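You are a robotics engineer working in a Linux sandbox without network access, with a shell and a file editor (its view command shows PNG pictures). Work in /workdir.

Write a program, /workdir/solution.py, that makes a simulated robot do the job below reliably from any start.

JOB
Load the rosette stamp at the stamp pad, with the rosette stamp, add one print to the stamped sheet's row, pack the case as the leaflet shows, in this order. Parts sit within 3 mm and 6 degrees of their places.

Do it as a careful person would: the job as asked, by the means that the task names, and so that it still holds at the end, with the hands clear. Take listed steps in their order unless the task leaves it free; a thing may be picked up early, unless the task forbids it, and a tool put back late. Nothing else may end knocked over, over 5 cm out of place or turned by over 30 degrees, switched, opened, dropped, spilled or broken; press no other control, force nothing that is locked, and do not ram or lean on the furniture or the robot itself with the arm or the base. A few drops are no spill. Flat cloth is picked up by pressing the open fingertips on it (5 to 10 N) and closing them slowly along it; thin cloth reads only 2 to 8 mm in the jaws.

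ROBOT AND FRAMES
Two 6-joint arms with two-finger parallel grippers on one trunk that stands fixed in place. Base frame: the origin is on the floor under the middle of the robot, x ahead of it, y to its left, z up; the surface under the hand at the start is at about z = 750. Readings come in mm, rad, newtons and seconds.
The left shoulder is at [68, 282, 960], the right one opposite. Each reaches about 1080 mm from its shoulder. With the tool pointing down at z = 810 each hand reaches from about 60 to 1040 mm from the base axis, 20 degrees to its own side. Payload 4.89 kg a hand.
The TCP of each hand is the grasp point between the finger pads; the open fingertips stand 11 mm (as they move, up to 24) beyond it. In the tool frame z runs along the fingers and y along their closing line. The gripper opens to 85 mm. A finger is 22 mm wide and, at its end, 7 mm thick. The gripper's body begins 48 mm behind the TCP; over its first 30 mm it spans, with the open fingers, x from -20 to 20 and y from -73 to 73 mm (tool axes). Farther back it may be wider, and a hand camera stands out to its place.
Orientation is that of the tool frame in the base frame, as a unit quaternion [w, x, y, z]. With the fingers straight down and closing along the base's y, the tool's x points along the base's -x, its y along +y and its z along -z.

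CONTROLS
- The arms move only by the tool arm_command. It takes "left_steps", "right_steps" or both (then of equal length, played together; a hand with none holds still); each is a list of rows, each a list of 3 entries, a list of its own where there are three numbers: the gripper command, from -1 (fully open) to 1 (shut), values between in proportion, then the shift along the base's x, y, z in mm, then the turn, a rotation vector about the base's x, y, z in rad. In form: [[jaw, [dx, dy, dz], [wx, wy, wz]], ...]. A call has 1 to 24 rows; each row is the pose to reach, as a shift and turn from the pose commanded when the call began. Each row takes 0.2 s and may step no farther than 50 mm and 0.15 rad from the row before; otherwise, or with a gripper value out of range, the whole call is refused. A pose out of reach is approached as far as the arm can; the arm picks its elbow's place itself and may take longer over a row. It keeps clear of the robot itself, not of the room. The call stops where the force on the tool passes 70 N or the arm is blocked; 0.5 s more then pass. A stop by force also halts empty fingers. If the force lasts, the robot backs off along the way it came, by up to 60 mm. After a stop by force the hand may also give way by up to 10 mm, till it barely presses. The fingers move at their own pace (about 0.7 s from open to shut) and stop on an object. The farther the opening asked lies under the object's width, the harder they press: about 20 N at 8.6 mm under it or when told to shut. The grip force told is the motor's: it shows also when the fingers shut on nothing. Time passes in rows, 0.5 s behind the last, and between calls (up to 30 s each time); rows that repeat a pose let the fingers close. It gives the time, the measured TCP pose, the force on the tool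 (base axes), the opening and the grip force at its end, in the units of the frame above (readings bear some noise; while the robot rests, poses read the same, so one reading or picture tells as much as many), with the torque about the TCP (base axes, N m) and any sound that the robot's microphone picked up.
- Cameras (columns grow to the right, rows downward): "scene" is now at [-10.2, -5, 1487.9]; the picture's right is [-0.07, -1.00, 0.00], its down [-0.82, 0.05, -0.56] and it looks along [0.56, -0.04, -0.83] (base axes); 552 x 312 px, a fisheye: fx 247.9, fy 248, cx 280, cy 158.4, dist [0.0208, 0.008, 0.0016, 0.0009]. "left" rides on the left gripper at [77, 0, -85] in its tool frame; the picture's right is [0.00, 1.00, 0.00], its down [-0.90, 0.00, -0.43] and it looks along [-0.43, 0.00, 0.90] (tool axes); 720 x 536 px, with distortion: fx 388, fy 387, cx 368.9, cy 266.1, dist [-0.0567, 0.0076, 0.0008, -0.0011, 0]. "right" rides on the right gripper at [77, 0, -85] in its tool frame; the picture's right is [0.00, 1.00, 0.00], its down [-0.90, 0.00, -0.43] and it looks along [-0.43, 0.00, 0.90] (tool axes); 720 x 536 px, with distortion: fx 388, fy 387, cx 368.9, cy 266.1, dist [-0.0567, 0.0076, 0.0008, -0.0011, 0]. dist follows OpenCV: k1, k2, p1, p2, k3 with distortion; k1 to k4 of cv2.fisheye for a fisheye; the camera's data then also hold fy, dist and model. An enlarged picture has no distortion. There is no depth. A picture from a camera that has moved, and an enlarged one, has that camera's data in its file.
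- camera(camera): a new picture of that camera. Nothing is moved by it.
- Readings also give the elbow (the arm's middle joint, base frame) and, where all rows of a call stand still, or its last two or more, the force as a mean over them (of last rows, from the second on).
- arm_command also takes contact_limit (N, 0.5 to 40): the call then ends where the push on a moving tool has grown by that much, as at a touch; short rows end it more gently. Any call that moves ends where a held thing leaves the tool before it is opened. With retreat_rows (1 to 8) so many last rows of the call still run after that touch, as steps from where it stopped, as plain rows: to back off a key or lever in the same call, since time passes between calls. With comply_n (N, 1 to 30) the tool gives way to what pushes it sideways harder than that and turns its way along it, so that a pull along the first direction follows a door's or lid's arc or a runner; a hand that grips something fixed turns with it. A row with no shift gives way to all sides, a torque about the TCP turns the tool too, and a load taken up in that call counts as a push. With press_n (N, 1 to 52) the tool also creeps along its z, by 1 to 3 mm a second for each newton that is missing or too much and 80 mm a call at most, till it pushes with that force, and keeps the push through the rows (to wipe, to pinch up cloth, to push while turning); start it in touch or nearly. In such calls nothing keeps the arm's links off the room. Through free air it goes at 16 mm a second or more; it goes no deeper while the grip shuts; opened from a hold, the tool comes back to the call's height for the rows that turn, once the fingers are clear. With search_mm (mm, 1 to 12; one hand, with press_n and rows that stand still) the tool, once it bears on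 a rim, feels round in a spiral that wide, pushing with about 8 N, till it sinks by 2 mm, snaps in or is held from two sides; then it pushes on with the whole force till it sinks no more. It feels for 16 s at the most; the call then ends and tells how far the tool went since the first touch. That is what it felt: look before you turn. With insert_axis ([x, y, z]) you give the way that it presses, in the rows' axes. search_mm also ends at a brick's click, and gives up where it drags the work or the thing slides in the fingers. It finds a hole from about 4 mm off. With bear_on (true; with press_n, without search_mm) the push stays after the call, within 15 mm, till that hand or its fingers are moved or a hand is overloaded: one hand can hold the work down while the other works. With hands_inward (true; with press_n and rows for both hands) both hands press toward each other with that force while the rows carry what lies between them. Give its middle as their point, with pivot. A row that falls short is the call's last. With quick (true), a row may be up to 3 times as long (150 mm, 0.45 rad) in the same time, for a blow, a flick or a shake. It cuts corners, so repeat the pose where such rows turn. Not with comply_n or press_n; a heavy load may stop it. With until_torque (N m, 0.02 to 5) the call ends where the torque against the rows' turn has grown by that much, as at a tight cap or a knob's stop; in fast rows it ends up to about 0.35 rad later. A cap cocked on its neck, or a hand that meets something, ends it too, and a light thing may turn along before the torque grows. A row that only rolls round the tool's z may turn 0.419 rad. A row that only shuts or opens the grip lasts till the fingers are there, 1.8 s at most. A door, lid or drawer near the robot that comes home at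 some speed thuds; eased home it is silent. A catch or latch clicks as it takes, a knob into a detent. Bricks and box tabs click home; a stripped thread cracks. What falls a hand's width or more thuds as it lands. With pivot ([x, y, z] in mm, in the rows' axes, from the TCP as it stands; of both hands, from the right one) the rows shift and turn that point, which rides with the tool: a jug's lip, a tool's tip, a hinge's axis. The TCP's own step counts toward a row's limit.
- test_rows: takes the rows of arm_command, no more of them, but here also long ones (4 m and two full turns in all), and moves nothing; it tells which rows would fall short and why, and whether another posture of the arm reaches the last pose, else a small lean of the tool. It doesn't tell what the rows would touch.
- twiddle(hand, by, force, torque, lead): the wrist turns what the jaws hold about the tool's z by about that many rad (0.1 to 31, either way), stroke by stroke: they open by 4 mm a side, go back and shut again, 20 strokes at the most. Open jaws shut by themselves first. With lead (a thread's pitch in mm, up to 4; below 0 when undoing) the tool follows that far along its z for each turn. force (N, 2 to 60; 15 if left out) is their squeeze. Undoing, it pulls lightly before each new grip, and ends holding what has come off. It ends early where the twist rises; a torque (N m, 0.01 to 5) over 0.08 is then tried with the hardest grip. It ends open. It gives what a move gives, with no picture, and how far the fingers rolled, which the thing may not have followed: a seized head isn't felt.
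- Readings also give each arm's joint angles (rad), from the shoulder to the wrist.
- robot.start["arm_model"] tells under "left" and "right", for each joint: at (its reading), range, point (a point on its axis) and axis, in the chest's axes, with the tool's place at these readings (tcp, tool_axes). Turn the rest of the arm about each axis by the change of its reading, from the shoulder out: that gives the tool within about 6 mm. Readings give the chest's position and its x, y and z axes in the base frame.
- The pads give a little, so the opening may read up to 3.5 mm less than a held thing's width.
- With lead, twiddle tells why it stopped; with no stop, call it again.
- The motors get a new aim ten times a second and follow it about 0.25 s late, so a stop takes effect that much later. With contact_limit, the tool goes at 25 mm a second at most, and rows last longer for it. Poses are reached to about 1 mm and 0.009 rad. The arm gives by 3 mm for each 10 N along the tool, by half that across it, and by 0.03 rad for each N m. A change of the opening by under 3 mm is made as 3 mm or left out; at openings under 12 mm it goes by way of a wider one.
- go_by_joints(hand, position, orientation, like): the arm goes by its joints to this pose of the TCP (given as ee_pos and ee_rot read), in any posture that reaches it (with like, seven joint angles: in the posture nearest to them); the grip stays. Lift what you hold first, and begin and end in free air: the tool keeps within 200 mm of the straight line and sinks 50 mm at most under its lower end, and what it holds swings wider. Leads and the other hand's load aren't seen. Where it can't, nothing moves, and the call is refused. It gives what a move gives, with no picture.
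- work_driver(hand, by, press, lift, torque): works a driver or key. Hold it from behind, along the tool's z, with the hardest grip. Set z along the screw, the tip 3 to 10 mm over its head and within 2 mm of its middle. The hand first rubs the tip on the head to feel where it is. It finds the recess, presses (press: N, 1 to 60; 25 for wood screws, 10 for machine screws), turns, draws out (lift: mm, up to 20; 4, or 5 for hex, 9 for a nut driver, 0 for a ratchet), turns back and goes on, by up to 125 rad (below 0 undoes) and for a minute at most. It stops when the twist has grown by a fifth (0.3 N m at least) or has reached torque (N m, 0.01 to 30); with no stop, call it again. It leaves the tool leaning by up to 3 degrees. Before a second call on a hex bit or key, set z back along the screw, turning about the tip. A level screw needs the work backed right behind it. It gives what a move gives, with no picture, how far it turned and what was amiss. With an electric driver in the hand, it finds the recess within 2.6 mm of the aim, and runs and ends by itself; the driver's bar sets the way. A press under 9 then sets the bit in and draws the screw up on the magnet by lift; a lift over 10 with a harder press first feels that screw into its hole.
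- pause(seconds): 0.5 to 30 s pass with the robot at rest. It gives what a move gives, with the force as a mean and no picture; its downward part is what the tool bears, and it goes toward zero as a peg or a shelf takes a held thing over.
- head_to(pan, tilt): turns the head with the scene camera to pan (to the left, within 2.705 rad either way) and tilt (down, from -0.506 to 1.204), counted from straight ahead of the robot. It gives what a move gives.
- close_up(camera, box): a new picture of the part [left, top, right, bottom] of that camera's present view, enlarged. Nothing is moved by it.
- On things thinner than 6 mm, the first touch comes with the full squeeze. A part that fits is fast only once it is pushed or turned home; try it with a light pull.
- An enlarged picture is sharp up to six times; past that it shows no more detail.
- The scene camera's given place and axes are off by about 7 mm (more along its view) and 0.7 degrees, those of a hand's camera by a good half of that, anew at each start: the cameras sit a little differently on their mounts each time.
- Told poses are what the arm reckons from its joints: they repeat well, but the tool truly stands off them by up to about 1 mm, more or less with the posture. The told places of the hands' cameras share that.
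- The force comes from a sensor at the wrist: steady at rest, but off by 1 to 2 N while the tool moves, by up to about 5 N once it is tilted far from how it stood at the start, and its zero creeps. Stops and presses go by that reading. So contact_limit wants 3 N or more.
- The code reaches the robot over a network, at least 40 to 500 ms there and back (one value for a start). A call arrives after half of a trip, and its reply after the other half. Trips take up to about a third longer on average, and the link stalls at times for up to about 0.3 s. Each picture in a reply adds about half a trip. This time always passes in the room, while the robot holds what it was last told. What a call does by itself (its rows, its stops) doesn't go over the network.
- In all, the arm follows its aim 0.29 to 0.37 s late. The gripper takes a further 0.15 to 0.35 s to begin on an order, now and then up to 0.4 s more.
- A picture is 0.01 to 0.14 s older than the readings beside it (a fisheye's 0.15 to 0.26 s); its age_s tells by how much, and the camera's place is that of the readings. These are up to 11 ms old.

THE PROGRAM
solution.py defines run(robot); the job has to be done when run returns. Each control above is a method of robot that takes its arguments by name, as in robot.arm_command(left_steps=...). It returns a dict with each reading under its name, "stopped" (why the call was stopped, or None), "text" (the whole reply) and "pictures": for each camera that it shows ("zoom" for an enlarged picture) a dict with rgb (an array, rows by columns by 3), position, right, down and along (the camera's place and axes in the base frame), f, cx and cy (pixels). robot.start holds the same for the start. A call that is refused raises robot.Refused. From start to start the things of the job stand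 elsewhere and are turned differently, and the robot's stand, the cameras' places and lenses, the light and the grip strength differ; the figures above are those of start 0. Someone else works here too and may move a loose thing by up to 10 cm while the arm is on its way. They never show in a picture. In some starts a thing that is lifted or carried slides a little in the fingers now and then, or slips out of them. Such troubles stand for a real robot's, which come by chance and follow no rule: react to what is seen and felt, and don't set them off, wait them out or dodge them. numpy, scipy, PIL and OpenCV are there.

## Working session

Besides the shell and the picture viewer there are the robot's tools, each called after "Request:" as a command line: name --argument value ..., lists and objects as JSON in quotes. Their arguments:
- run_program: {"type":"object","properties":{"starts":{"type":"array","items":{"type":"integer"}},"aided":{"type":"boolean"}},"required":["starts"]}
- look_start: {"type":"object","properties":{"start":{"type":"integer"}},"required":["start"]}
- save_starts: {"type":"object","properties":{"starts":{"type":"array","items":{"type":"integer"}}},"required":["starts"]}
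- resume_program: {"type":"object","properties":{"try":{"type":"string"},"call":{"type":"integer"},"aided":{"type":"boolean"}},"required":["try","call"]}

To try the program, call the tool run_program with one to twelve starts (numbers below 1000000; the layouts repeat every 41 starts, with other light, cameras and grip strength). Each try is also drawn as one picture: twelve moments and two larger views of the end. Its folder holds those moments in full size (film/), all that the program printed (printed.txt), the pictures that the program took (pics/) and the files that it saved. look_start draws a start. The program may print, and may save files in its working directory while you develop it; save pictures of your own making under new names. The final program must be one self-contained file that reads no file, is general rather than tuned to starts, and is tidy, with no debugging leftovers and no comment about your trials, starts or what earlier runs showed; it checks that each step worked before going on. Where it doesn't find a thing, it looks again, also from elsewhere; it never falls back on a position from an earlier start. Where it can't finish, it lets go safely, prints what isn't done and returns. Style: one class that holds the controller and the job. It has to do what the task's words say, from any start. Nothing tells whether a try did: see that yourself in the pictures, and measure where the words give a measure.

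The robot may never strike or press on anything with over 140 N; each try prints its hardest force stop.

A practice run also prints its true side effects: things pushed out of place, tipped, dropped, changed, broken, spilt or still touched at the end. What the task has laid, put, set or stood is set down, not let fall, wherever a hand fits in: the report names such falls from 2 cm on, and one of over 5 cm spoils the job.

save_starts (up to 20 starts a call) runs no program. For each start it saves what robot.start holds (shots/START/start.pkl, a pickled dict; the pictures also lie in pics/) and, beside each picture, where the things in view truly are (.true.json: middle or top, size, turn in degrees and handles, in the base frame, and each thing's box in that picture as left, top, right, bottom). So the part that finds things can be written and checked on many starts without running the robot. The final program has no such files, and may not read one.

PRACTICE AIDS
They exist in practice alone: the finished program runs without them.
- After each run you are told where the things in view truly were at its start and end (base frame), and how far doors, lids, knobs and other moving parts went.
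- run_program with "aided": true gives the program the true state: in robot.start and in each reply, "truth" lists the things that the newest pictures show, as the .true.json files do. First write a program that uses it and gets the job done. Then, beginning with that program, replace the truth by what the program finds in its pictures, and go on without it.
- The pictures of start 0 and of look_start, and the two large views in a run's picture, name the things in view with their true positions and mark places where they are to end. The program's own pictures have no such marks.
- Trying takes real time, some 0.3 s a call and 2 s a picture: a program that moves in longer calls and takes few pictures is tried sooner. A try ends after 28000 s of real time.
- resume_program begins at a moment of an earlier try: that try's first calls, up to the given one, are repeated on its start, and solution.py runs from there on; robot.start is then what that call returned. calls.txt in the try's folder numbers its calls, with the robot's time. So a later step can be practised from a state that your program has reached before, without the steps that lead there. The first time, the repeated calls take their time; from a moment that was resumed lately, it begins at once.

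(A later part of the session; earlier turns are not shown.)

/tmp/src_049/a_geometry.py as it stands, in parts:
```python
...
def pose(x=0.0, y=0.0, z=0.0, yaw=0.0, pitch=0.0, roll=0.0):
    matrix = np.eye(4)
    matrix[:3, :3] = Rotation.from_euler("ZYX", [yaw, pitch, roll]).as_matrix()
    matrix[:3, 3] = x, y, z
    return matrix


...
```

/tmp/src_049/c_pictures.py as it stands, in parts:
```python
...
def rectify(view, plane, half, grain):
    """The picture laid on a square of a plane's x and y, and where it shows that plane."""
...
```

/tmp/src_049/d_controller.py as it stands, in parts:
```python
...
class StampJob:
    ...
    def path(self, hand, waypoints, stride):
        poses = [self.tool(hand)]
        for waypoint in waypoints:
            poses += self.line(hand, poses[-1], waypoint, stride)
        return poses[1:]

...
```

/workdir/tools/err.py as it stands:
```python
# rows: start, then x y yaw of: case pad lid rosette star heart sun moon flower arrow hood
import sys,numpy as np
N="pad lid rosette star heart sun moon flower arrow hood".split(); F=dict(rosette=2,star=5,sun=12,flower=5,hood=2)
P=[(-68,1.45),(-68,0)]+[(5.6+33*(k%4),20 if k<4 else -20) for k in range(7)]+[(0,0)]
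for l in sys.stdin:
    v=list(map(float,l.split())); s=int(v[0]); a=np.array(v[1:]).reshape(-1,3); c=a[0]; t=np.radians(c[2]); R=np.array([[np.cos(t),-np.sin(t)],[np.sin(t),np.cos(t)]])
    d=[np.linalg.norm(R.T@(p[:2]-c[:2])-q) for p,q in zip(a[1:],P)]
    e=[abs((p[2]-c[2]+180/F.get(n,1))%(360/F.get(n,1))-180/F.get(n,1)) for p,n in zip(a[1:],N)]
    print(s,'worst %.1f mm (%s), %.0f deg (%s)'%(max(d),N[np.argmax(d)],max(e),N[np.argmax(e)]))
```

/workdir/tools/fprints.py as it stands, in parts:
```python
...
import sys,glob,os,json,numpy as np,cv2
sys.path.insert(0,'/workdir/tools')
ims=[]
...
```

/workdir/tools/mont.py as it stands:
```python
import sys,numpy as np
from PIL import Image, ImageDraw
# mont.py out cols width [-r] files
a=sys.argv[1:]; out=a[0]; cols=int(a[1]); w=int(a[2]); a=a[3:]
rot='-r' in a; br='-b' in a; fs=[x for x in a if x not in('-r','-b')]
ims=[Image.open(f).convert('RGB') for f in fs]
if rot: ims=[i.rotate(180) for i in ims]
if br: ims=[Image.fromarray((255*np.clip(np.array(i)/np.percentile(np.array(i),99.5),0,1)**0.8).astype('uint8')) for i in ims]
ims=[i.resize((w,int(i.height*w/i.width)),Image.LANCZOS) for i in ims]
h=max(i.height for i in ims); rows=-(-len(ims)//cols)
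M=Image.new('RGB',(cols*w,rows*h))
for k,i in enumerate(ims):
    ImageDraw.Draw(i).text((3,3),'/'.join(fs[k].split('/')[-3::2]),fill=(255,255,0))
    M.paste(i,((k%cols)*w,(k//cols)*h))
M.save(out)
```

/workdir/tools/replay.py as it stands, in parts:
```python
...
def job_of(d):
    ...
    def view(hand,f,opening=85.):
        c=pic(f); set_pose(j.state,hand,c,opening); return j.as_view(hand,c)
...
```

Request:
run_program --starts '[1063,1064,1069,1070,1071,1072,1073,1074,1075,1076,1077,1078]'

```text
start 1063: the program ran to its end; ended at 807 s after 340 calls; force stops 0; side effects: none; picture: runs/049_start1063/film.png
truly, at the start (base frame, mm): rosette stamp middle [813.0, 262.0, 763.0], turned -122.0 degrees; stamp pad middle [917.0, 355.0, 757.0], turned -93.0 degrees; stamped sheet middle [772.0, 109.0, 750.0], its own corners [[624.0, 215.0, 750.0], [623.0, 5.0, 750.0], [920.0, 4.0, 750.0], [921.0, 214.0, 750.0]], 100% lying open; stamp case middle [603.0, -154.0, 756.0], turned -82.0 degrees; stamp pad lid middle [916.0, 355.0, 758.0], turned -93.0 degrees; star stamp middle [866.0, 243.0, 763.0], turned -175.0 degrees; heart stamp middle [877.0, -58.0, 767.0], turned -61.0 degrees; sun stamp middle [874.0, -104.0, 767.0], turned -97.0 degrees; moon stamp middle [877.0, -146.0, 767.0], turned -68.0 degrees; flower stamp middle [834.0, -60.0, 767.0], turned -61.0 degrees; arrow stamp middle [831.0, -147.0, 767.0], turned -78.0 degrees; clear hood middle [733.0, -163.0, 778.0], turned -88.0 degrees; leaf stamp middle [829.0, -108.0, 767.0], turned -64.0 degrees; drop stamp middle [834.0, -190.0, 767.0], turned -112.0 degrees; picture stamp tray middle [855.0, -125.0, 756.0], turned -90.0 degrees; tick stamp middle [877.0, -192.0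, 767.0], turned -91.0 degrees
truly, at the end (base frame, mm): rosette stamp middle [623.0, -157.0, 769.0], turned -83.0 degrees; stamp pad middle [595.0, -86.0, 763.0], turned -83.0 degrees; stamped sheet middle [772.0, 109.0, 750.0], its own corners [[624.0, 215.0, 750.0], [623.0, 5.0, 750.0], [920.0, 4.0, 750.0], [921.0, 214.0, 750.0]], 100% lying open; stamp case middle [603.0, -154.0, 756.0], turned -82.0 degrees; stamp pad lid middle [594.0, -86.0, 764.0], turned -83.0 degrees; star stamp middle [629.0, -190.0, 769.0], turned 135.0 degrees; heart stamp middle [633.0, -222.0, 769.0], turned -82.0 degrees; sun stamp middle [637.0, -254.0, 769.0], turned -172.0 degrees; moon stamp middle [584.0, -162.0, 769.0], turned -82.0 degrees; flower stamp middle [589.0, -195.0, 769.0], turned -10.0 degrees; arrow stamp middle [594.0, -228.0, 769.0], turned -82.0 degrees; clear hood middle [603.0, -154.0, 784.0], turned -82.0 degrees; rocker blotter middle [630.0, -565.0, 778.0], turned -84.0 degrees; seal press lever middle [670.0, -813.0, 832.0], turned to -0.0 degrees (shut 0.0, open 31.0)
truly, parts that move: red ink pad lid turns from 0 (shut) to 125 (open) degrees: -0 at the start, -0 to -0 on the way, -0 at the end; seal press lever turns from 0 (shut) to 31 (open) degrees: -0 at the start, -0 to -0 on the way, -0 at the end
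Trying again: the moon is not where it was seen.
The print is made and the case is packed.

start 1064: the program ran to its end; ended at 799 s after 396 calls; force stops 0; side effects: none; picture: runs/049_start1064/film.png
truly, at the start (base frame, mm): rosette stamp middle [876.0, 221.0, 763.0], turned -106.0 degrees; stamp pad middle [879.0, 315.0, 757.0], turned -30.0 degrees; stamped sheet middle [822.0, 10.0, 750.0], its own corners [[674.0, 115.0, 750.0], [673.0, -95.0, 750.0], [970.0, -96.0, 750.0], [971.0, 114.0, 750.0]], 100% lying open; stamp case middle [616.0, -260.0, 756.0], turned -94.0 degrees; stamp pad lid middle [878.0, 314.0, 758.0], turned -30.0 degrees; star stamp middle [787.0, 240.0, 763.0], turned -77.0 degrees; heart stamp middle [930.0, -152.0, 767.0], turned -62.0 degrees; sun stamp middle [927.0, -198.0, 767.0], turned -98.0 degrees; moon stamp middle [929.0, -240.0, 767.0], turned -69.0 degrees; flower stamp middle [888.0, -153.0, 767.0], turned -62.0 degrees; arrow stamp middle [883.0, -239.0, 767.0], turned -79.0 degrees; clear hood middle [792.0, -252.0, 778.0], turned -91.0 degrees
truly, at the end (base frame, mm): rosette stamp middle [635.0, -268.0, 769.0], turned -95.0 degrees; stamp pad middle [622.0, -193.0, 763.0], turned -94.0 degrees; stamped sheet middle [822.0, 10.0, 750.0], its own corners [[674.0, 115.0, 750.0], [673.0, -95.0, 750.0], [970.0, -96.0, 750.0], [971.0, 114.0, 750.0]], 100% lying open; stamp case middle [616.0, -260.0, 756.0], turned -94.0 degrees; stamp pad lid middle [621.0, -194.0, 764.0], turned -94.0 degrees; star stamp middle [632.0, -301.0, 769.0], turned -94.0 degrees; heart stamp middle [630.0, -333.0, 769.0], turned -94.0 degrees; sun stamp middle [628.0, -367.0, 769.0], turned -155.0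 degrees; moon stamp middle [595.0, -264.0, 769.0], turned -94.0 degrees; flower stamp middle [593.0, -298.0, 769.0], turned -166.0 degrees; arrow stamp middle [590.0, -330.0, 769.0], turned -94.0 degrees; clear hood middle [615.0, -260.0, 784.0], turned -94.0 degrees; rocker blotter middle [680.0, -665.0, 778.0], turned -84.0 degrees
truly, parts that move: red ink pad lid turns from 0 (shut) to 125 (open) degrees: -0 at the start, -0 to -0 on the way, -0 at the end; phrase stamp wheel turns from 0 (shut) to 270 (open) degrees: 0 at the start, 0 to 0 on the way, 0 at the end; pre-inked stamp top slides from 0 (shut) to 8 (open) mm: -0 at the start, -0 to -0 on the way, -0 at the end; blue ink pad lid turns from 0 (shut) to 125 (open) degrees: -0 at the start, -0 to -0 on the way, -0 at the end
Trying again: the pad slipped out of the fingers.
Trying again: the star slipped out of the fingers.
Trying again: the star does not sit right.
Trying again: the hood is not where it was seen.
The print is made and the case is packed.

start 1069: the program ran to its end; ended at 629 s after 329 calls; force stops 0; side effects: none; picture: runs/049_start1069/film.png
truly, at the start (base frame, mm): rosette stamp middle [964.0, 96.0, 763.0], turned -119.0 degrees; stamp pad middle [887.0, 194.0, 757.0], turned -64.0 degrees; stamped sheet middle [822.0, -40.0, 750.0], its own corners [[674.0, 65.0, 750.0], [673.0, -145.0, 750.0], [970.0, -146.0, 750.0], [971.0, 64.0, 750.0]], 100% lying open; stamp case middle [614.0, -314.0, 756.0], turned -73.0 degrees; stamp pad lid middle [886.0, 194.0, 758.0], turned -64.0 degrees; star stamp middle [715.0, 178.0, 763.0], turned -159.0 degrees; heart stamp middle [919.0, -234.0, 767.0], turned -57.0 degrees; sun stamp middle [920.0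, -281.0, 767.0], turned -93.0 degrees; moon stamp middle [927.0, -322.0, 767.0], turned -63.0 degrees; flower stamp middle [877.0, -240.0, 767.0], turned -56.0 degrees; arrow stamp middle [881.0, -327.0, 767.0], turned -73.0 degrees; clear hood middle [774.0, -290.0, 778.0], turned -90.0 degrees; invoice middle [755.0, -525.0, 750.0], its own corners [[646.0, -457.0, 750.0], [654.0, -604.0, 750.0], [864.0, -593.0, 750.0], [856.0, -446.0, 750.0]], 100% lying open; leaf stamp middle [876.0, -288.0, 767.0], turned -59.0 degrees; drop stamp middle [887.0, -370.0, 767.0], turned -107.0 degrees
truly, at the end (base frame, mm): rosette stamp middle [636.0, -313.0, 769.0], turned -73.0 degrees; stamp pad middle [595.0, -249.0, 763.0], turned -73.0 degrees; stamped sheet middle [822.0, -40.0, 750.0], its own corners [[674.0, 65.0, 750.0], [673.0, -145.0, 750.0], [970.0, -146.0, 750.0], [971.0, 64.0, 750.0]], 100% lying open; stamp case middle [614.0, -314.0, 756.0], turned -73.0 degrees; stamp pad lid middle [594.0, -249.0, 764.0], turned -73.0 degrees; star stamp middle [645.0, -345.0, 769.0], turned 144.0 degrees; heart stamp middle [654.0, -376.0, 769.0], turned -73.0 degrees; sun stamp middle [665.0, -408.0, 769.0], turned -132.0 degrees; moon stamp middle [597.0, -325.0, 769.0], turned -73.0 degrees; flower stamp middle [607.0, -356.0, 769.0], turned -73.0 degrees; arrow stamp middle [617.0, -387.0, 769.0], turned -72.0 degrees; clear hood middle [615.0, -314.0, 784.0], turned -73.0 degrees
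truly, parts that move: red ink pad lid turns from 0 (shut) to 125 (open) degrees: -0 at the start, -0 to -0 on the way, -0 at the end
The print is made and the case is packed.

start 1070: the program ran to its end; ended at 706 s after 325 calls; force stops 0; side effects: none; picture: runs/049_start1070/film.png
truly, at the start (base frame, mm): rosette stamp middle [828.0, 293.0, 763.0], turned -148.0 degrees; stamp pad middle [774.0, 418.0, 757.0], turned -56.0 degrees; stamped sheet middle [722.0, 109.0, 750.0], its own corners [[574.0, 215.0, 750.0], [573.0, 5.0, 750.0], [870.0, 4.0, 750.0], [871.0, 214.0, 750.0]], 100% lying open; stamp case middle [548.0, -129.0, 756.0], turned -92.0 degrees; stamp pad lid middle [773.0, 417.0, 758.0], turned -56.0 degrees; star stamp middle [627.0, 243.0, 763.0], turned 140.0 degrees; heart stamp middle [827.0, -58.0, 767.0], turned -61.0 degrees; sun stamp middle [824.0, -104.0, 767.0], turned -97.0 degrees; moon stamp middle [827.0, -146.0, 767.0], turned -68.0 degrees; flower stamp middle [784.0, -60.0, 767.0], turned -61.0 degrees; arrow stamp middle [781.0, -146.0, 767.0], turned -78.0 degrees; clear hood middle [693.0, -127.0, 778.0], turned -90.0 degrees; leaf stamp middle [779.0, -108.0, 767.0], turned -64.0 degrees; drop stamp middle [784.0, -190.0, 767.0], turned -112.0 degrees; picture stamp tray middle [805.0, -125.0, 756.0], turned -90.0 degrees; invoice middle [655.0, -375.0, 750.0], its own corners [[546.0, -307.0, 750.0], [554.0, -455.0, 750.0], [764.0, -444.0, 750.0], [756.0, -296.0, 750.0]], 100% lying open
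truly, at the end (base frame, mm): rosette stamp middle [568.0, -136.0, 769.0], turned 88.0 degrees; stamp pad middle [552.0, -62.0, 763.0], turned -92.0 degrees; stamped sheet middle [722.0, 109.0, 750.0], its own corners [[574.0, 215.0, 750.0], [573.0, 5.0, 750.0], [870.0, 4.0, 750.0], [871.0, 214.0, 750.0]], 100% lying open; stamp case middle [548.0, -129.0, 756.0], turned -92.0 degrees; stamp pad lid middle [551.0, -61.0, 764.0], turned -92.0 degrees; star stamp middle [567.0, -169.0, 769.0], turned 52.0 degrees; heart stamp middle [566.0, -201.0, 769.0], turned -91.0 degrees; sun stamp middle [565.0, -234.0, 769.0], turned -62.0 degrees; moon stamp middle [529.0, -135.0, 769.0], turned -92.0 degrees; flower stamp middle [528.0, -167.0, 769.0], turned -20.0 degrees; arrow stamp middle [526.0, -200.0, 769.0], turned -93.0 degrees; clear hood middle [548.0, -130.0, 784.0], turned -92.0 degrees; rocker blotter middle [580.0, -565.0, 778.0], turned -84.0 degrees; seal press lever middle [620.0, -813.0, 832.0], turned to -0.0 degrees (shut 0.0, open 31.0); seal press die middle [620.0, -757.0, 770.0], slid to -0.0 (shut 0.0, open 4.0); seal press middle [620.0, -805.0, 778.0], turned 180.0 degrees
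truly, parts that move: seal press lever turns from 0 (shut) to 31 (open) degrees: -0 at the start, -0 to -0 on the way, -0 at the end; seal press die slides from 0 (shut) to 4 (open) mm: -0 at the start, -0 to -0 on the way, -0 at the end; red ink pad lid turns from 0 (shut) to 125 (open) degrees: -0 at the start, -0 to -0 on the way, -0 at the end
Trying again: the lid slipped out of the fingers.
The print is made and the case is packed.

start 1071: the program ran to its end; ended at 648 s after 322 calls; force stops 0; side effects: none; picture: runs/049_start1071/film.png
truly, at the start (base frame, mm): rosette stamp middle [826.0, 183.0, 763.0], turned -93.0 degrees; stamp pad middle [856.0, 296.0, 757.0], turned -29.0 degrees; stamped sheet middle [722.0, 59.0, 750.0], its own corners [[574.0, 165.0, 750.0], [573.0, -45.0, 750.0], [870.0, -46.0, 750.0], [871.0, 164.0, 750.0]], 100% lying open; stamp case middle [563.0, -219.0, 756.0], turned -91.0 degrees; stamp pad lid middle [855.0, 295.0, 758.0], turned -29.0 degrees; star stamp middle [652.0, 221.0, 763.0], turned 103.0 degrees; heart stamp middle [826.0, -124.0, 767.0], turned -65.0 degrees; sun stamp middle [820.0, -171.0, 767.0], turned -101.0 degrees; moon stamp middle [821.0, -212.0, 767.0], turned -71.0 degrees; flower stamp middle [783.0, -124.0, 767.0], turned -65.0 degrees; arrow stamp middle [775.0, -210.0, 767.0], turned -81.0 degrees; clear hood middle [679.0, -181.0, 778.0], turned -92.0 degrees; invoice middle [655.0, -425.0, 750.0], its own corners [[546.0, -357.0, 750.0], [554.0, -505.0, 750.0], [764.0, -494.0, 750.0], [756.0, -346.0, 750.0]], 100% lying open; drop stamp middle [775.0, -254.0, 767.0], turned -116.0 degrees; tick stamp middle [818.0, -258.0, 767.0], turned -95.0 degrees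; red ink pad lid middle [844.0, -395.0, 764.0], turned to -0.0 degrees (shut 0.0, open 125.0)
truly, at the end (base frame, mm): rosette stamp middle [583.0, -225.0, 769.0], turned -90.0 degrees; stamp pad middle [565.0, -152.0, 763.0], turned -91.0 degrees; stamped sheet middle [722.0, 59.0, 750.0], its own corners [[574.0, 165.0, 750.0], [573.0, -45.0, 750.0], [870.0, -46.0, 750.0], [871.0, 164.0, 750.0]], 100% lying open; stamp case middle [563.0, -219.0, 756.0], turned -90.0 degrees; stamp pad lid middle [564.0, -152.0, 764.0], turned -90.0 degrees; star stamp middle [582.0, -258.0, 769.0], turned 53.0 degrees; heart stamp middle [582.0, -291.0, 769.0], turned -90.0 degrees; sun stamp middle [583.0, -324.0, 769.0], turned 179.0 degrees; moon stamp middle [543.0, -225.0, 769.0], turned -90.0 degrees; flower stamp middle [543.0, -257.0, 769.0], turned -90.0 degrees; arrow stamp middle [543.0, -291.0, 769.0], turned -91.0 degrees; clear hood middle [563.0, -218.0, 784.0], turned -90.0 degrees; rocker blotter middle [580.0, -615.0, 778.0], turned -84.0 degrees; seal press lever middle [620.0, -863.0, 832.0], turned to -0.0 degrees (shut 0.0, open 31.0); seal press die middle [620.0, -807.0, 770.0], slid to -0.0 (shut 0.0, open 4.0); phrase stamp middle [680.0, -585.0, 794.0], turned -95.0 degrees
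truly, parts that move: red ink pad lid turns from 0 (shut) to 125 (open) degrees: -0 at the start, -0 to -0 on the way, -0 at the end; seal press lever turns from 0 (shut) to 31 (open) degrees: -0 at the start, -0 to -0 on the way, -0 at the end; seal press die slides from 0 (shut) to 4 (open) mm: -0 at the start, -0 to -0 on the way, -0 at the end
Trying again: the fingers did not close on the flower.
The print is made and the case is packed.

start 1072: the program ran to its end; ended at 1003 s after 424 calls; force stops 0; side effects: none; picture: runs/049_start1072/film.png
truly, at the start (base frame, mm): rosette stamp middle [799.0, 270.0, 763.0], turned -120.0 degrees; stamp pad middle [845.0, 359.0, 757.0], turned -79.0 degrees; stamped sheet middle [722.0, 109.0, 750.0], its own corners [[574.0, 215.0, 750.0], [573.0, 5.0, 750.0], [870.0, 4.0, 750.0], [871.0, 214.0, 750.0]], 100% lying open; stamp case middle [498.0, -143.0, 756.0], turned -83.0 degrees; stamp pad lid middle [844.0, 359.0, 758.0], turned -79.0 degrees; star stamp middle [624.0, 306.0, 763.0], turned -90.0 degrees; heart stamp middle [827.0, -58.0, 767.0], turned -61.0 degrees; sun stamp middle [824.0, -104.0, 767.0], turned -97.0 degrees; moon stamp middle [827.0, -146.0, 767.0], turned -68.0 degrees; flower stamp middle [784.0, -60.0, 767.0], turned -61.0 degrees; arrow stamp middle [781.0, -146.0, 767.0], turned -78.0 degrees; clear hood middle [680.0, -152.0, 778.0], turned -83.0 degrees; drop stamp middle [784.0, -190.0, 767.0], turned -112.0 degrees; invoice middle [655.0, -375.0, 750.0], its own corners [[546.0, -307.0, 750.0], [554.0, -455.0, 750.0], [764.0, -444.0, 750.0], [756.0, -296.0, 750.0]], 100% lying open; leaf stamp middle [779.0, -108.0, 767.0], turned -64.0 degrees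; tick stamp middle [827.0, -192.0, 767.0], turned -91.0 degrees
truly, at the end (base frame, mm): rosette stamp middle [518.0, -147.0, 769.0], turned -83.0 degrees; stamp pad middle [491.0, -77.0, 763.0], turned -83.0 degrees; stamped sheet middle [722.0, 110.0, 750.0], its own corners [[574.0, 216.0, 750.0], [573.0, 6.0, 750.0], [870.0, 4.0, 750.0], [871.0, 214.0, 750.0]], 100% lying open; stamp case middle [498.0, -144.0, 756.0], turned -83.0 degrees; stamp pad lid middle [490.0, -77.0, 764.0], turned -83.0 degrees; star stamp middle [522.0, -180.0, 769.0], turned -155.0 degrees; heart stamp middle [526.0, -212.0, 769.0], turned -83.0 degrees; sun stamp middle [530.0, -246.0, 769.0], turned -173.0 degrees; flower stamp middle [482.0, -185.0, 769.0], turned -155.0 degrees; arrow stamp middle [487.0, -217.0, 769.0], turned -83.0 degrees; clear hood middle [498.0, -144.0, 784.0], turned -83.0 degrees; rocker blotter middle [580.0, -565.0, 778.0], turned -84.0 degrees; seal press lever middle [620.0, -813.0, 832.0], turned to -0.0 degrees (shut 0.0, open 31.0); seal press die middle [620.0, -757.0, 770.0], slid to -0.0 (shut 0.0, open 4.0); seal press middle [620.0, -805.0, 778.0], turned 180.0 degrees; phrase stamp middle [680.0, -535.0, 794.0], turned -95.0 degrees
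truly, parts that move: seal press lever turns from 0 (shut) to 31 (open) degrees: -0 at the start, -0 to -0 on the way, -0 at the end; red ink pad lid turns from 0 (shut) to 125 (open) degrees: -0 at the start, -0 to -0 on the way, -0 at the end; phrase stamp wheel turns from 0 (shut) to 270 (open) degrees: 0 at the start, 0 to 0 on the way, 0 at the end; seal press die slides from 0 (shut) to 4 (open) mm: -0 at the start, -0 to -0 on the way, -0 at the end
Trying again: the pad slipped out of the fingers.
Trying again: the pad slipped out of the fingers.
Trying again: the rosette slipped out of the fingers.
Trying again: the rosette slipped out of the fingers.
Trying again: the heart does not sit right.
The print is made and the case is packed.

start 1073: the program ran to its end; ended at 693 s after 324 calls; force stops 0; side effects: none; picture: runs/049_start1073/film.png
truly, at the start (base frame, mm): rosette stamp middle [863.0, 46.0, 763.0], turned -100.0 degrees; stamp pad middle [839.0, 141.0, 757.0], turned -41.0 degrees; stamped sheet middle [722.0, -90.0, 750.0], its own corners [[574.0, 15.0, 750.0], [573.0, -195.0, 750.0], [870.0, -196.0, 750.0], [871.0, 14.0, 750.0]], 100% lying open; stamp case middle [514.0, -356.0, 756.0], turned -114.0 degrees; stamp pad lid middle [838.0, 140.0, 758.0], turned -41.0 degrees; star stamp middle [718.0, 94.0, 763.0], turned -141.0 degrees; heart stamp middle [827.0, -258.0, 767.0], turned -61.0 degrees; sun stamp middle [824.0, -304.0, 767.0], turned -97.0 degrees; moon stamp middle [827.0, -346.0, 767.0], turned -68.0 degrees; flower stamp middle [784.0, -260.0, 767.0], turned -61.0 degrees; arrow stamp middle [781.0, -346.0, 767.0], turned -78.0 degrees; clear hood middle [684.0, -358.0, 778.0], turned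 -88.0 degrees; invoice middle [655.0, -575.0, 750.0], its own corners [[546.0, -507.0, 750.0], [554.0, -654.0, 750.0], [764.0, -643.0, 750.0], [756.0, -496.0, 750.0]], 100% lying open; drop stamp middle [784.0, -390.0, 767.0], turned -112.0 degrees; leaf stamp middle [779.0, -308.0, 767.0], turned -64.0 degrees; tick stamp middle [827.0, -391.0, 767.0], turned -91.0 degrees
truly, at the end (base frame, mm): rosette stamp middle [530.0, -368.0, 769.0], turned -114.0 degrees; stamp pad middle [543.0, -294.0, 763.0], turned -115.0 degrees; stamped sheet middle [722.0, -90.0, 750.0], its own corners [[574.0, 15.0, 750.0], [573.0, -195.0, 750.0], [870.0, -196.0, 750.0], [871.0, 14.0, 750.0]], 100% lying open; stamp case middle [514.0, -356.0, 756.0], turned -114.0 degrees; stamp pad lid middle [542.0, -293.0, 764.0], turned -114.0 degrees; star stamp middle [516.0, -399.0, 769.0], turned 175.0 degrees; heart stamp middle [503.0, -429.0, 769.0], turned -114.0 degrees; sun stamp middle [489.0, -459.0, 769.0], turned -55.0 degrees; moon stamp middle [494.0, -353.0, 769.0], turned -114.0 degrees; flower stamp middle [480.0, -383.0, 769.0], turned 174.0 degrees; arrow stamp middle [467.0, -413.0, 769.0], turned -115.0 degrees; clear hood middle [514.0, -356.0, 784.0], turned -114.0 degrees; rocker blotter middle [580.0, -765.0, 778.0], turned -84.0 degrees; phrase stamp middle [680.0, -735.0, 794.0], turned -95.0 degrees
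truly, parts that move: red ink pad lid turns from 0 (shut) to 125 (open) degrees: -0 at the start, -0 to -0 on the way, -0 at the end; phrase stamp wheel turns from 0 (shut) to 270 (open) degrees: 0 at the start, 0 to 0 on the way, 0 at the end; pre-inked stamp top slides from 0 (shut) to 8 (open) mm: -0 at the start, -0 to -0 on the way, -0 at the end; blue ink pad lid turns from 0 (shut) to 125 (open) degrees: -0 at the start, -0 to -0 on the way, -0 at the end
The print is made and the case is packed.

start 1074: the program ran to its end; ended at 712 s after 345 calls; force stops 0; side effects: none; picture: runs/049_start1074/film.png
truly, at the start (base frame, mm): rosette stamp middle [931.0, 107.0, 763.0], turned -140.0 degrees; stamp pad middle [875.0, 265.0, 757.0], turned -49.0 degrees; stamped sheet middle [822.0, -41.0, 750.0], its own corners [[674.0, 65.0, 750.0], [673.0, -145.0, 750.0], [970.0, -146.0, 750.0], [971.0, 64.0, 750.0]], 100% lying open; stamp case middle [640.0, -300.0, 756.0], turned -103.0 degrees; stamp pad lid middle [874.0, 264.0, 758.0], turned -49.0 degrees; star stamp middle [800.0, 131.0, 763.0], turned 100.0 degrees; heart stamp middle [927.0, -208.0, 767.0], turned -61.0 degrees; sun stamp middle [924.0, -255.0, 767.0], turned -97.0 degrees; moon stamp middle [927.0, -296.0, 767.0], turned -68.0 degrees; flower stamp middle [884.0, -210.0, 767.0], turned -61.0 degrees; arrow stamp middle [881.0, -297.0, 767.0], turned -78.0 degrees; clear hood middle [785.0, -279.0, 778.0], turned -92.0 degrees; invoice middle [755.0, -525.0, 750.0], its own corners [[646.0, -457.0, 750.0], [654.0, -605.0, 750.0], [864.0, -594.0, 750.0], [856.0, -446.0, 750.0]], 100% lying open; drop stamp middle [884.0, -340.0, 767.0], turned -112.0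 degrees; leaf stamp middle [879.0, -258.0, 767.0], turned -64.0 degrees; picture stamp tray middle [905.0, -275.0, 756.0], turned -90.0 degrees
truly, at the end (base frame, mm): rosette stamp middle [658.0, -311.0, 769.0], turned 78.0 degrees; stamp pad middle [656.0, -235.0, 763.0], turned -103.0 degrees; stamped sheet middle [822.0, -41.0, 750.0], its own corners [[674.0, 65.0, 750.0], [673.0, -145.0, 750.0], [970.0, -147.0, 750.0], [971.0, 63.0, 750.0]], 100% lying open; stamp case middle [640.0, -300.0, 756.0], turned -103.0 degrees; stamp pad lid middle [655.0, -234.0, 764.0], turned -103.0 degrees; star stamp middle [652.0, -343.0, 769.0], turned 42.0 degrees; heart stamp middle [644.0, -375.0, 769.0], turned -103.0 degrees; sun stamp middle [637.0, -407.0, 769.0], turned -43.0 degrees; moon stamp middle [619.0, -301.0, 769.0], turned -101.0 degrees; flower stamp middle [613.0, -333.0, 769.0], turned -31.0 degrees; arrow stamp middle [605.0, -367.0, 769.0], turned -102.0 degrees; clear hood middle [641.0, -300.0, 784.0], turned -103.0 degrees
truly, parts that move: red ink pad lid turns from 0 (shut) to 125 (open) degrees: -0 at the start, -0 to -0 on the way, -0 at the end; phrase stamp wheel turns from 0 (shut) to 270 (open) degrees: 0 at the start, 0 to 0 on the way, 0 at the end; pre-inked stamp top slides from 0 (shut) to 8 (open) mm: -0 at the start, -0 to -0 on the way, -0 at the end; blue ink pad lid turns from 0 (shut) to 125 (open) degrees: -0 at the start, -0 to -0 on the way, -0 at the end
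Trying again: the rosette slipped out of the fingers.
The print is made and the case is packed.

start 1075: the program ran to its end; ended at 692 s after 319 calls; force stops 0; side effects: none; picture: runs/049_start1075/film.png
truly, at the start (base frame, mm): rosette stamp middle [884.0, 212.0, 763.0], turned -128.0 degrees; stamp pad middle [816.0, 305.0, 757.0], turned -57.0 degrees; stamped sheet middle [822.0, 9.0, 750.0], its own corners [[674.0, 115.0, 750.0], [673.0, -95.0, 750.0], [970.0, -96.0, 750.0], [971.0, 114.0, 750.0]], 100% lying open; stamp case middle [646.0, -260.0, 756.0], turned -96.0 degrees; stamp pad lid middle [814.0, 304.0, 758.0], turned -57.0 degrees; star stamp middle [700.0, 194.0, 763.0], turned 73.0 degrees; heart stamp middle [923.0, -139.0, 767.0], turned -60.0 degrees; sun stamp middle [921.0, -185.0, 767.0], turned -96.0 degrees; moon stamp middle [925.0, -227.0, 767.0], turned -67.0 degrees; flower stamp middle [880.0, -141.0, 767.0], turned -60.0 degrees; arrow stamp middle [879.0, -228.0, 767.0], turned -77.0 degrees; clear hood middle [783.0, -245.0, 778.0], turned -88.0 degrees; drop stamp middle [882.0, -271.0, 767.0], turned -111.0 degrees; leaf stamp middle [876.0, -189.0, 767.0], turned -63.0 degrees; invoice middle [755.0, -475.0, 750.0], its own corners [[646.0, -407.0, 750.0], [654.0, -555.0, 750.0], [864.0, -544.0, 750.0], [856.0, -396.0, 750.0]], 100% lying open; picture stamp tray middle [902.0, -206.0, 756.0], turned -89.0 degrees
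truly, at the end (base frame, mm): rosette stamp middle [666.0, -268.0, 769.0], turned -96.0 degrees; stamp pad middle [654.0, -193.0, 763.0], turned -96.0 degrees; stamped sheet middle [822.0, 10.0, 750.0], its own corners [[674.0, 115.0, 750.0], [673.0, -95.0, 750.0], [970.0, -96.0, 750.0], [971.0, 114.0, 750.0]], 100% lying open; stamp case middle [646.0, -260.0, 756.0], turned -96.0 degrees; stamp pad lid middle [653.0, -193.0, 764.0], turned -95.0 degrees; star stamp middle [662.0, -301.0, 769.0], turned -24.0 degrees; heart stamp middle [660.0, -333.0, 769.0], turned -96.0 degrees; sun stamp middle [656.0, -366.0, 769.0], turned -155.0 degrees; moon stamp middle [626.0, -264.0, 769.0], turned -94.0 degrees; flower stamp middle [622.0, -296.0, 769.0], turned -24.0 degrees; arrow stamp middle [620.0, -329.0, 769.0], turned -95.0 degrees; clear hood middle [646.0, -259.0, 784.0], turned -96.0 degrees
truly, parts that move: red ink pad lid turns from 0 (shut) to 125 (open) degrees: -0 at the start, -0 to -0 on the way, -0 at the end; phrase stamp wheel turns from 0 (shut) to 270 (open) degrees: 0 at the start, 0 to 0 on the way, 0 at the end; pre-inked stamp top slides from 0 (shut) to 8 (open) mm: -0 at the start, -0 to -0 on the way, -0 at the end; blue ink pad lid turns from 0 (shut) to 125 (open) degrees: -0 at the start, -0 to -0 on the way, -0 at the end
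The print is made and the case is packed.

start 1076: the program ran to its end; ended at 614 s after 314 calls; force stops 0; side effects: none; picture: runs/049_start1076/film.png
truly, at the start (base frame, mm): rosette stamp middle [854.0, 97.0, 763.0], turned -129.0 degrees; stamp pad middle [834.0, 232.0, 757.0], turned -91.0 degrees; stamped sheet middle [722.0, -40.0, 750.0], its own corners [[574.0, 65.0, 750.0], [573.0, -145.0, 750.0], [870.0, -146.0, 750.0], [871.0, 64.0, 750.0]], 100% lying open; stamp case middle [517.0, -308.0, 756.0], turned -101.0 degrees; stamp pad lid middle [833.0, 232.0, 758.0], turned -91.0 degrees; star stamp middle [747.0, 91.0, 763.0], turned -51.0 degrees; heart stamp middle [827.0, -208.0, 767.0], turned -61.0 degrees; sun stamp middle [824.0, -254.0, 767.0], turned -97.0 degrees; moon stamp middle [827.0, -296.0, 767.0], turned -68.0 degrees; flower stamp middle [784.0, -210.0, 767.0], turned -61.0 degrees; arrow stamp middle [781.0, -296.0, 767.0], turned -78.0 degrees; clear hood middle [666.0, -309.0, 778.0], turned -99.0 degrees; leaf stamp middle [779.0, -258.0, 767.0], turned -64.0 degrees; drop stamp middle [784.0, -340.0, 767.0], turned -112.0 degrees; invoice middle [655.0, -525.0, 750.0], its own corners [[546.0, -457.0, 750.0], [554.0, -604.0, 750.0], [764.0, -593.0, 750.0], [756.0, -446.0, 750.0]], 100% lying open; picture stamp tray middle [805.0, -275.0, 756.0], turned -90.0 degrees
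truly, at the end (base frame, mm): rosette stamp middle [535.0, -317.0, 769.0], turned 80.0 degrees; stamp pad middle [531.0, -242.0, 763.0], turned -101.0 degrees; stamped sheet middle [722.0, -40.0, 750.0], its own corners [[574.0, 65.0, 750.0], [573.0, -145.0, 750.0], [870.0, -146.0, 750.0], [871.0, 64.0, 750.0]], 100% lying open; stamp case middle [517.0, -308.0, 756.0], turned -101.0 degrees; stamp pad lid middle [530.0, -242.0, 764.0], turned -101.0 degrees; star stamp middle [530.0, -350.0, 769.0], turned -101.0 degrees; heart stamp middle [524.0, -382.0, 769.0], turned -101.0 degrees; sun stamp middle [518.0, -415.0, 769.0], turned -161.0 degrees; moon stamp middle [497.0, -310.0, 769.0], turned -100.0 degrees; flower stamp middle [491.0, -342.0, 769.0], turned -28.0 degrees; arrow stamp middle [484.0, -375.0, 769.0], turned -101.0 degrees; clear hood middle [518.0, -307.0, 784.0], turned -101.0 degrees; rocker blotter middle [580.0, -715.0, 778.0], turned -84.0 degrees; phrase stamp middle [680.0, -685.0, 794.0], turned -95.0 degrees
truly, parts that move: red ink pad lid turns from 0 (shut) to 125 (open) degrees: -0 at the start, -0 to -0 on the way, -0 at the end; phrase stamp wheel turns from 0 (shut) to 270 (open) degrees: 0 at the start, 0 to 0 on the way, 0 at the end; pre-inked stamp top slides from 0 (shut) to 8 (open) mm: -0 at the start, -0 to -0 on the way, -0 at the end; blue ink pad lid turns from 0 (shut) to 125 (open) degrees: -0 at the start, -0 to -0 on the way, -0 at the end
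The print is made and the case is packed.

start 1077: the program ran to its end; ended at 777 s after 376 calls; force stops 0; side effects: none; picture: runs/049_start1077/film.png
truly, at the start (base frame, mm): rosette stamp middle [910.0, 147.0, 763.0], turned -136.0 degrees; stamp pad middle [908.0, 247.0, 757.0], turned -58.0 degrees; stamped sheet middle [822.0, 9.0, 750.0], its own corners [[674.0, 115.0, 750.0], [673.0, -95.0, 750.0], [970.0, -96.0, 750.0], [971.0, 114.0, 750.0]], 100% lying open; stamp case middle [616.0, -248.0, 756.0], turned -81.0 degrees; stamp pad lid middle [906.0, 246.0, 758.0], turned -58.0 degrees; star stamp middle [751.0, 146.0, 763.0], turned -153.0 degrees; heart stamp middle [927.0, -158.0, 767.0], turned -61.0 degrees; sun stamp middle [924.0, -205.0, 767.0], turned -97.0 degrees; moon stamp middle [927.0, -246.0, 767.0], turned -68.0 degrees; flower stamp middle [884.0, -160.0, 767.0], turned -61.0 degrees; arrow stamp middle [881.0, -247.0, 767.0], turned -78.0 degrees; clear hood middle [769.0, -234.0, 778.0], turned -86.0 degrees; invoice middle [755.0, -475.0, 750.0], its own corners [[646.0, -407.0, 750.0], [654.0, -555.0, 750.0], [864.0, -544.0, 750.0], [856.0, -396.0, 750.0]], 100% lying open; phrase stamp middle [780.0, -635.0, 794.0], turned -95.0 degrees; drop stamp middle [884.0, -290.0, 767.0], turned -112.0 degrees; phrase stamp wheel middle [780.0, -639.0, 762.0], turned to 0.0 degrees (shut 0.0, open 270.0)
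truly, at the end (base frame, mm): rosette stamp middle [637.0, -251.0, 769.0], turned 98.0 degrees; stamp pad middle [607.0, -181.0, 763.0], turned -82.0 degrees; stamped sheet middle [822.0, 9.0, 750.0], its own corners [[674.0, 115.0, 750.0], [673.0, -95.0, 750.0], [970.0, -96.0, 750.0], [971.0, 114.0, 750.0]], 100% lying open; stamp case middle [616.0, -248.0, 756.0], turned -81.0 degrees; stamp pad lid middle [606.0, -181.0, 764.0], turned -82.0 degrees; star stamp middle [642.0, -284.0, 769.0], turned 135.0 degrees; heart stamp middle [648.0, -316.0, 769.0], turned -81.0 degrees; sun stamp middle [653.0, -349.0, 769.0], turned -141.0 degrees; moon stamp middle [598.0, -257.0, 769.0], turned -80.0 degrees; flower stamp middle [603.0, -290.0, 769.0], turned -154.0 degrees; arrow stamp middle [607.0, -323.0, 769.0], turned -81.0 degrees; clear hood middle [617.0, -249.0, 784.0], turned -81.0 degrees; rocker blotter middle [680.0, -665.0, 778.0], turned -84.0 degrees
truly, parts that move: phrase stamp wheel turns from 0 (shut) to 270 (open) degrees: 0 at the start, 0 to 0 on the way, 0 at the end; red ink pad lid turns from 0 (shut) to 125 (open) degrees: -0 at the start, -0 to -0 on the way, -0 at the end
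Trying again: the lid does not sit right.
Trying again: the fingers did not close on the lid.
The print is made and the case is packed.

start 1078: the program ran to its end; ended at 803 s after 370 calls; force stops 0; side effects: none; picture: runs/049_start1078/film.png
truly, at the start (base frame, mm): rosette stamp middle [830.0, 216.0, 763.0], turned -116.0 degrees; stamp pad middle [755.0, 344.0, 757.0], turned -83.0 degrees; stamped sheet middle [722.0, 59.0, 750.0], its own corners [[574.0, 165.0, 750.0], [573.0, -45.0, 750.0], [870.0, -46.0, 750.0], [871.0, 164.0, 750.0]], 100% lying open; stamp case middle [526.0, -214.0, 756.0], turned -91.0 degrees; stamp pad lid middle [754.0, 344.0, 758.0], turned -83.0 degrees; star stamp middle [604.0, 216.0, 763.0], turned -41.0 degrees; heart stamp middle [829.0, -94.0, 767.0], turned -68.0 degrees; sun stamp middle [821.0, -140.0, 767.0], turned -104.0 degrees; moon stamp middle [820.0, -182.0, 767.0], turned -74.0 degrees; flower stamp middle [786.0, -91.0, 767.0], turned -67.0 degrees; arrow stamp middle [774.0, -177.0, 767.0], turned -84.0 degrees; clear hood middle [641.0, -197.0, 778.0], turned -89.0 degrees; drop stamp middle [772.0, -221.0, 767.0], turned -118.0 degrees; leaf stamp middle [776.0, -138.0, 767.0], turned -70.0 degrees; invoice middle [655.0, -425.0, 750.0], its own corners [[546.0, -357.0, 750.0], [554.0, -505.0, 750.0], [764.0, -494.0, 750.0], [756.0, -346.0, 750.0]], 100% lying open; tick stamp middle [815.0, -227.0, 767.0], turned -98.0 degrees
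truly, at the end (base frame, mm): rosette stamp middle [545.0, -221.0, 769.0], turned -91.0 degrees; stamp pad middle [528.0, -147.0, 763.0], turned -92.0 degrees; stamped sheet middle [722.0, 59.0, 750.0], its own corners [[574.0, 165.0, 750.0], [573.0, -45.0, 750.0], [870.0, -46.0, 750.0], [871.0, 164.0, 750.0]], 100% lying open; stamp case middle [526.0, -214.0, 756.0], turned -91.0 degrees; stamp pad lid middle [526.0, -146.0, 764.0], turned -91.0 degrees; star stamp middle [545.0, -253.0, 769.0], turned -92.0 degrees; heart stamp middle [544.0, -287.0, 769.0], turned -91.0 degrees; sun stamp middle [543.0, -319.0, 769.0], turned 177.0 degrees; moon stamp middle [506.0, -219.0, 769.0], turned -90.0 degrees; flower stamp middle [506.0, -252.0, 769.0], turned -163.0 degrees; arrow stamp middle [504.0, -285.0, 769.0], turned -91.0 degrees; clear hood middle [526.0, -214.0, 784.0], turned -91.0 degrees; rocker blotter middle [580.0, -615.0, 778.0], turned -84.0 degrees; seal press lever middle [620.0, -863.0, 832.0], turned to -0.0 degrees (shut 0.0, open 31.0); seal press die middle [620.0, -807.0, 770.0], slid to -0.0 (shut 0.0, open 4.0); phrase stamp middle [680.0, -585.0, 794.0], turned -95.0 degrees
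truly, parts that move: seal press lever turns from 0 (shut) to 31 (open) degrees: -0 at the start, -0 to -0 on the way, -0 at the end; seal press die slides from 0 (shut) to 4 (open) mm: -0 at the start, -0 to -0 on the way, -0 at the end; red ink pad lid turns from 0 (shut) to 125 (open) degrees: -0 at the start, -0 to -0 on the way, -0 at the end; phrase stamp wheel turns from 0 (shut) to 270 (open) degrees: 0 at the start, 0 to 0 on the way, 0 at the end; blue ink pad lid turns from 0 (shut) to 125 (open) degrees: -0 at the start, -0 to -0 on the way, -0 at the end
Trying again: the fingers did not close on the pad.
Trying again: the hood slipped out of the fingers.
The print is made and the case is packed.
```

```bash
cd /workdir
python3 tools/err.py <<'E'
1063 603 -154 -82 595 -86 -83 594 -86 -83 623 -157 -83 629 -190 135 633 -222 -82 637 -254 -172 584 -162 -82 589 -195 -10 594 -228 -82 603 -154 -82
1064 616 -260 -94 622 -193 -94 621 -194 -94 635 -268 -95 632 -301 -94 630 -333 -94 628 -367 -155 595 -264 -94 593 -298 -166 590 -330 -94 615 -260 -94
1069 614 -314 -73 595 -249 -73 594 -249 -73 636 -313 -73 645 -345 144 654 -376 -73 665 -408 -132 597 -325 -73 607 -356 -73 617 -387 -72 615 -314 -73
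1070 548 -129 -92 552 -62 -92 551 -61 -92 568 -136 88 567 -169 52 566 -201 -91 565 -234 -62 529 -135 -92 528 -167 -20 526 -200 -93 548 -130 -92
1071 563 -219 -90 565 -152 -91 564 -152 -90 583 -225 -90 582 -258 53 582 -291 -90 583 -324 179 543 -225 -90 543 -257 -90 543 -291 -91 563 -218 -90
1072 498 -144 -83 491 -77 -83 490 -77 -83 518 -147 -83 522 -180 -155 526 -212 -83 530 -246 -173 478.8 -152 -83 482 -185 -155 487 -217 -83 498 -144 -83
1073 514 -356 -114 543 -294 -115 542 -293 -114 530 -368 -114 516 -399 175 503 -429 -114 489 -459 -55 494 -353 -114 480 -383 174 467 -413 -115 514 -356 -114
1074 640 -300 -103 656 -235 -103 655 -234 -103 658 -311 78 652 -343 42 644 -375 -103 637 -407 -43 619 -301 -101 613 -333 -31 605 -367 -102 641 -300 -103
1075 646 -260 -96 654 -193 -96 653 -193 -95 666 -268 -96 662 -301 -24 660 -333 -96 656 -366 -155 626 -264 -94 622 -296 -24 620 -329 -95 646 -259 -96
1076 517 -308 -101 531 -242 -101 530 -242 -101 535 -317 80 530 -350 -101 524 -382 -101 518 -415 -161 497 -310 -100 491 -342 -28 484 -375 -101 518 -307 -101
1077 616 -248 -81 607 -181 -82 606 -181 -82 637 -251 98 642 -284 135 648 -316 -81 653 -349 -141 598 -257 -80 603 -290 -154 607 -323 -81 617 -249 -81
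1078 526 -214 -91 528 -147 -92 526 -146 -91 545 -221 -91 545 -253 -92 544 -287 -91 543 -319 177 506 -219 -90 506 -252 -163 504 -285 -91 526 -214 -91
E
python3 tools/fprints.py '049*'; L=""; for d in runs/049_*; do L="$L $(ls $d/pics/*_left.png $d/pics/*_right.png | sort | tail -1)"; done; python3 tools/mont.py /tmp/m2.png 3 660 $L
```

```text
1063 worst 1.0 mm (star), 1 deg (pad)
1064 worst 1.9 mm (lid), 1 deg (rosette)
1069 worst 1.8 mm (arrow), 1 deg (star)
1070 worst 1.6 mm (moon), 1 deg (heart)
1071 worst 1.4 mm (lid), 1 deg (pad)
1072 worst 0.9 mm (flower), 0 deg (pad)
1073 worst 1.3 mm (rosette), 1 deg (pad)
1074 worst 1.8 mm (arrow), 2 deg (moon)
1075 worst 1.6 mm (heart), 2 deg (moon)
1076 worst 1.4 mm (sun), 1 deg (rosette)
1077 worst 1.4 mm (hood), 1 deg (pad)
1078 worst 1.4 mm (rosette), 2 deg (sun)
049_start1063 ['043', '160']
049_start1064 ['040', '169']
049_start1069 ['040', '157']
049_start1070 ['040', '155']
049_start1071 ['040', '155']
049_start1072 ['043', '212']
049_start1073 ['040', '155']
049_start1074 ['040', '179']
049_start1075 ['041', '158']
049_start1076 ['039', '157']
049_start1077 ['040', '156']
049_start1078 ['041', '172']
```

View /tmp/m.png

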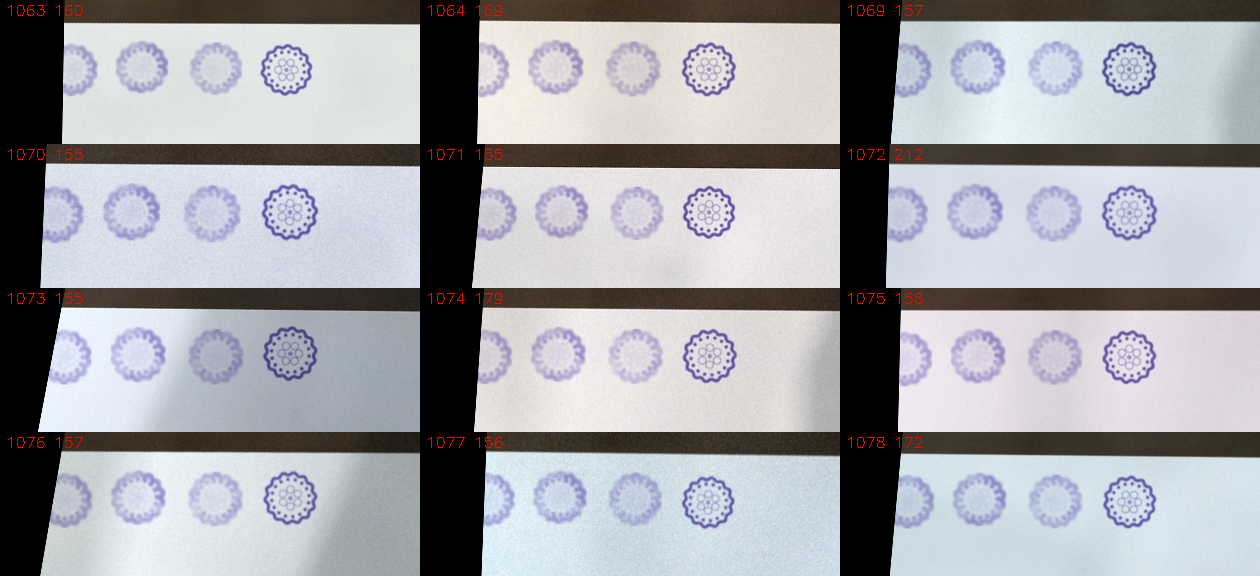

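View /tmp/m2.png

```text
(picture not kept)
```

```bash
cd /workdir; ls runs/049_start1072/film runs/049_start1074/film | tr '\n' ' '; ls runs/049_start1072/pics | grep png | sed -n 40,100p | tr '\n' ' '; echo; ls runs/049_start1074/pics | grep png | sed -n 35,70p | tr '\n' ' '
cat > /tmp/sh.py <<'E'
import sys; sys.path.insert(0,'/workdir/tools')
from replay import *
ims=[]
for s,c,after in(('1072',(722,110),205),('1074',(822,-41),172),('1064',(822,10),160)):
    d='/workdir/runs/049_start'+s; j=job_of(d); best=[]
    for f in glob.glob(d+'/pics/*_left.png')+glob.glob(d+'/pics/*_right.png'):
        if int(os.path.basename(f)[:3])<after: continue
        v=j.view(f.split('_')[-1][:-4],f); im,sh=rectify(v,pose(*c,750,-np.pi/2),160,0.6); best.append((sh[30:-30,95:-95].mean(),f,im*sh[...,None]))
    best.sort(key=lambda b:-b[0])
    row=[]
    for q,f,im in best[:3]:
        im=np.clip(im[::-1,:,::-1]*220/np.percentile(im,80),0,255).astype('u1').copy(); cv2.putText(im,s+' '+os.path.basename(f),(5,15),0,.5,(0,0,255)); row.append(im)
    ims.append(np.hstack(row))
cv2.imwrite('/tmp/m.png',np.vstack(ims))
E
python3 /tmp/sh.py
```

```text
runs/049_start1072/film: 00_0s.png 01_37s.png 02_75s.png 03_111s.png 04_159s.png 05_234s.png 06_332s.png 07_468s.png 08_644s.png 09_759s.png 10_889s.png 11_1003s.png  runs/049_start1074/film: 00_0s.png 01_27s.png 02_59s.png 03_99s.png 04_126s.png 05_163s.png 06_205s.png 07_260s.png 08_325s.png 09_467s.png 10_580s.png 11_712s.png 120_zoom.png 127_zoom.png 130_zoom.png 132_zoom.png 138_zoom.png 139_zoom.png 147_left.png 148_zoom.png 153_left.png 154_zoom.png 166_left.png 168_zoom.png 170_zoom.png 177_left.png 179_zoom.png 182_left.png 184_zoom.png 194_zoom.png 196_zoom.png 202_zoom.png 208_zoom.png 211_left.png 212_zoom.png 214_zoom.png 216_zoom.png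 222_left.png 223_zoom.png 229_zoom.png 231_zoom.png 235_right.png 236_zoom.png 239_zoom.png 241_zoom.png 247_left.png 248_zoom.png 256_zoom.png 258_zoom.png 260_zoom.png 265_left.png 266_zoom.png 273_left.png 274_zoom.png 289_left.png 290_zoom.png 311_zoom.png 313_zoom.png 319_left.png 320_zoom.png 326_zoom.png 328_zoom.png 330_zoom.png 336_left.png 337_zoom.png 343_zoom.png 346_right.png 348_zoom.png 351_zoom.png 356_right.png 357_zoom.png 363_zoom.png 365_zoom.png 
101_zoom.png 107_zoom.png 108_zoom.png 119_zoom.png 121_zoom.png 127_zoom.png 128_zoom.png 137_left.png 138_zoom.png 144_left.png 145_zoom.png 158_left.png 161_zoom.png 163_zoom.png 169_zoom.png 175_zoom.png 178_left.png 179_zoom.png 181_zoom.png 183_zoom.png 189_left.png 190_zoom.png 197_zoom.png 199_zoom.png 202_right.png 203_zoom.png 207_zoom.png 209_zoom.png 214_left.png 215_zoom.png 223_zoom.png 225_zoom.png 228_zoom.png 234_left.png 235_zoom.png 242_left.png 
```

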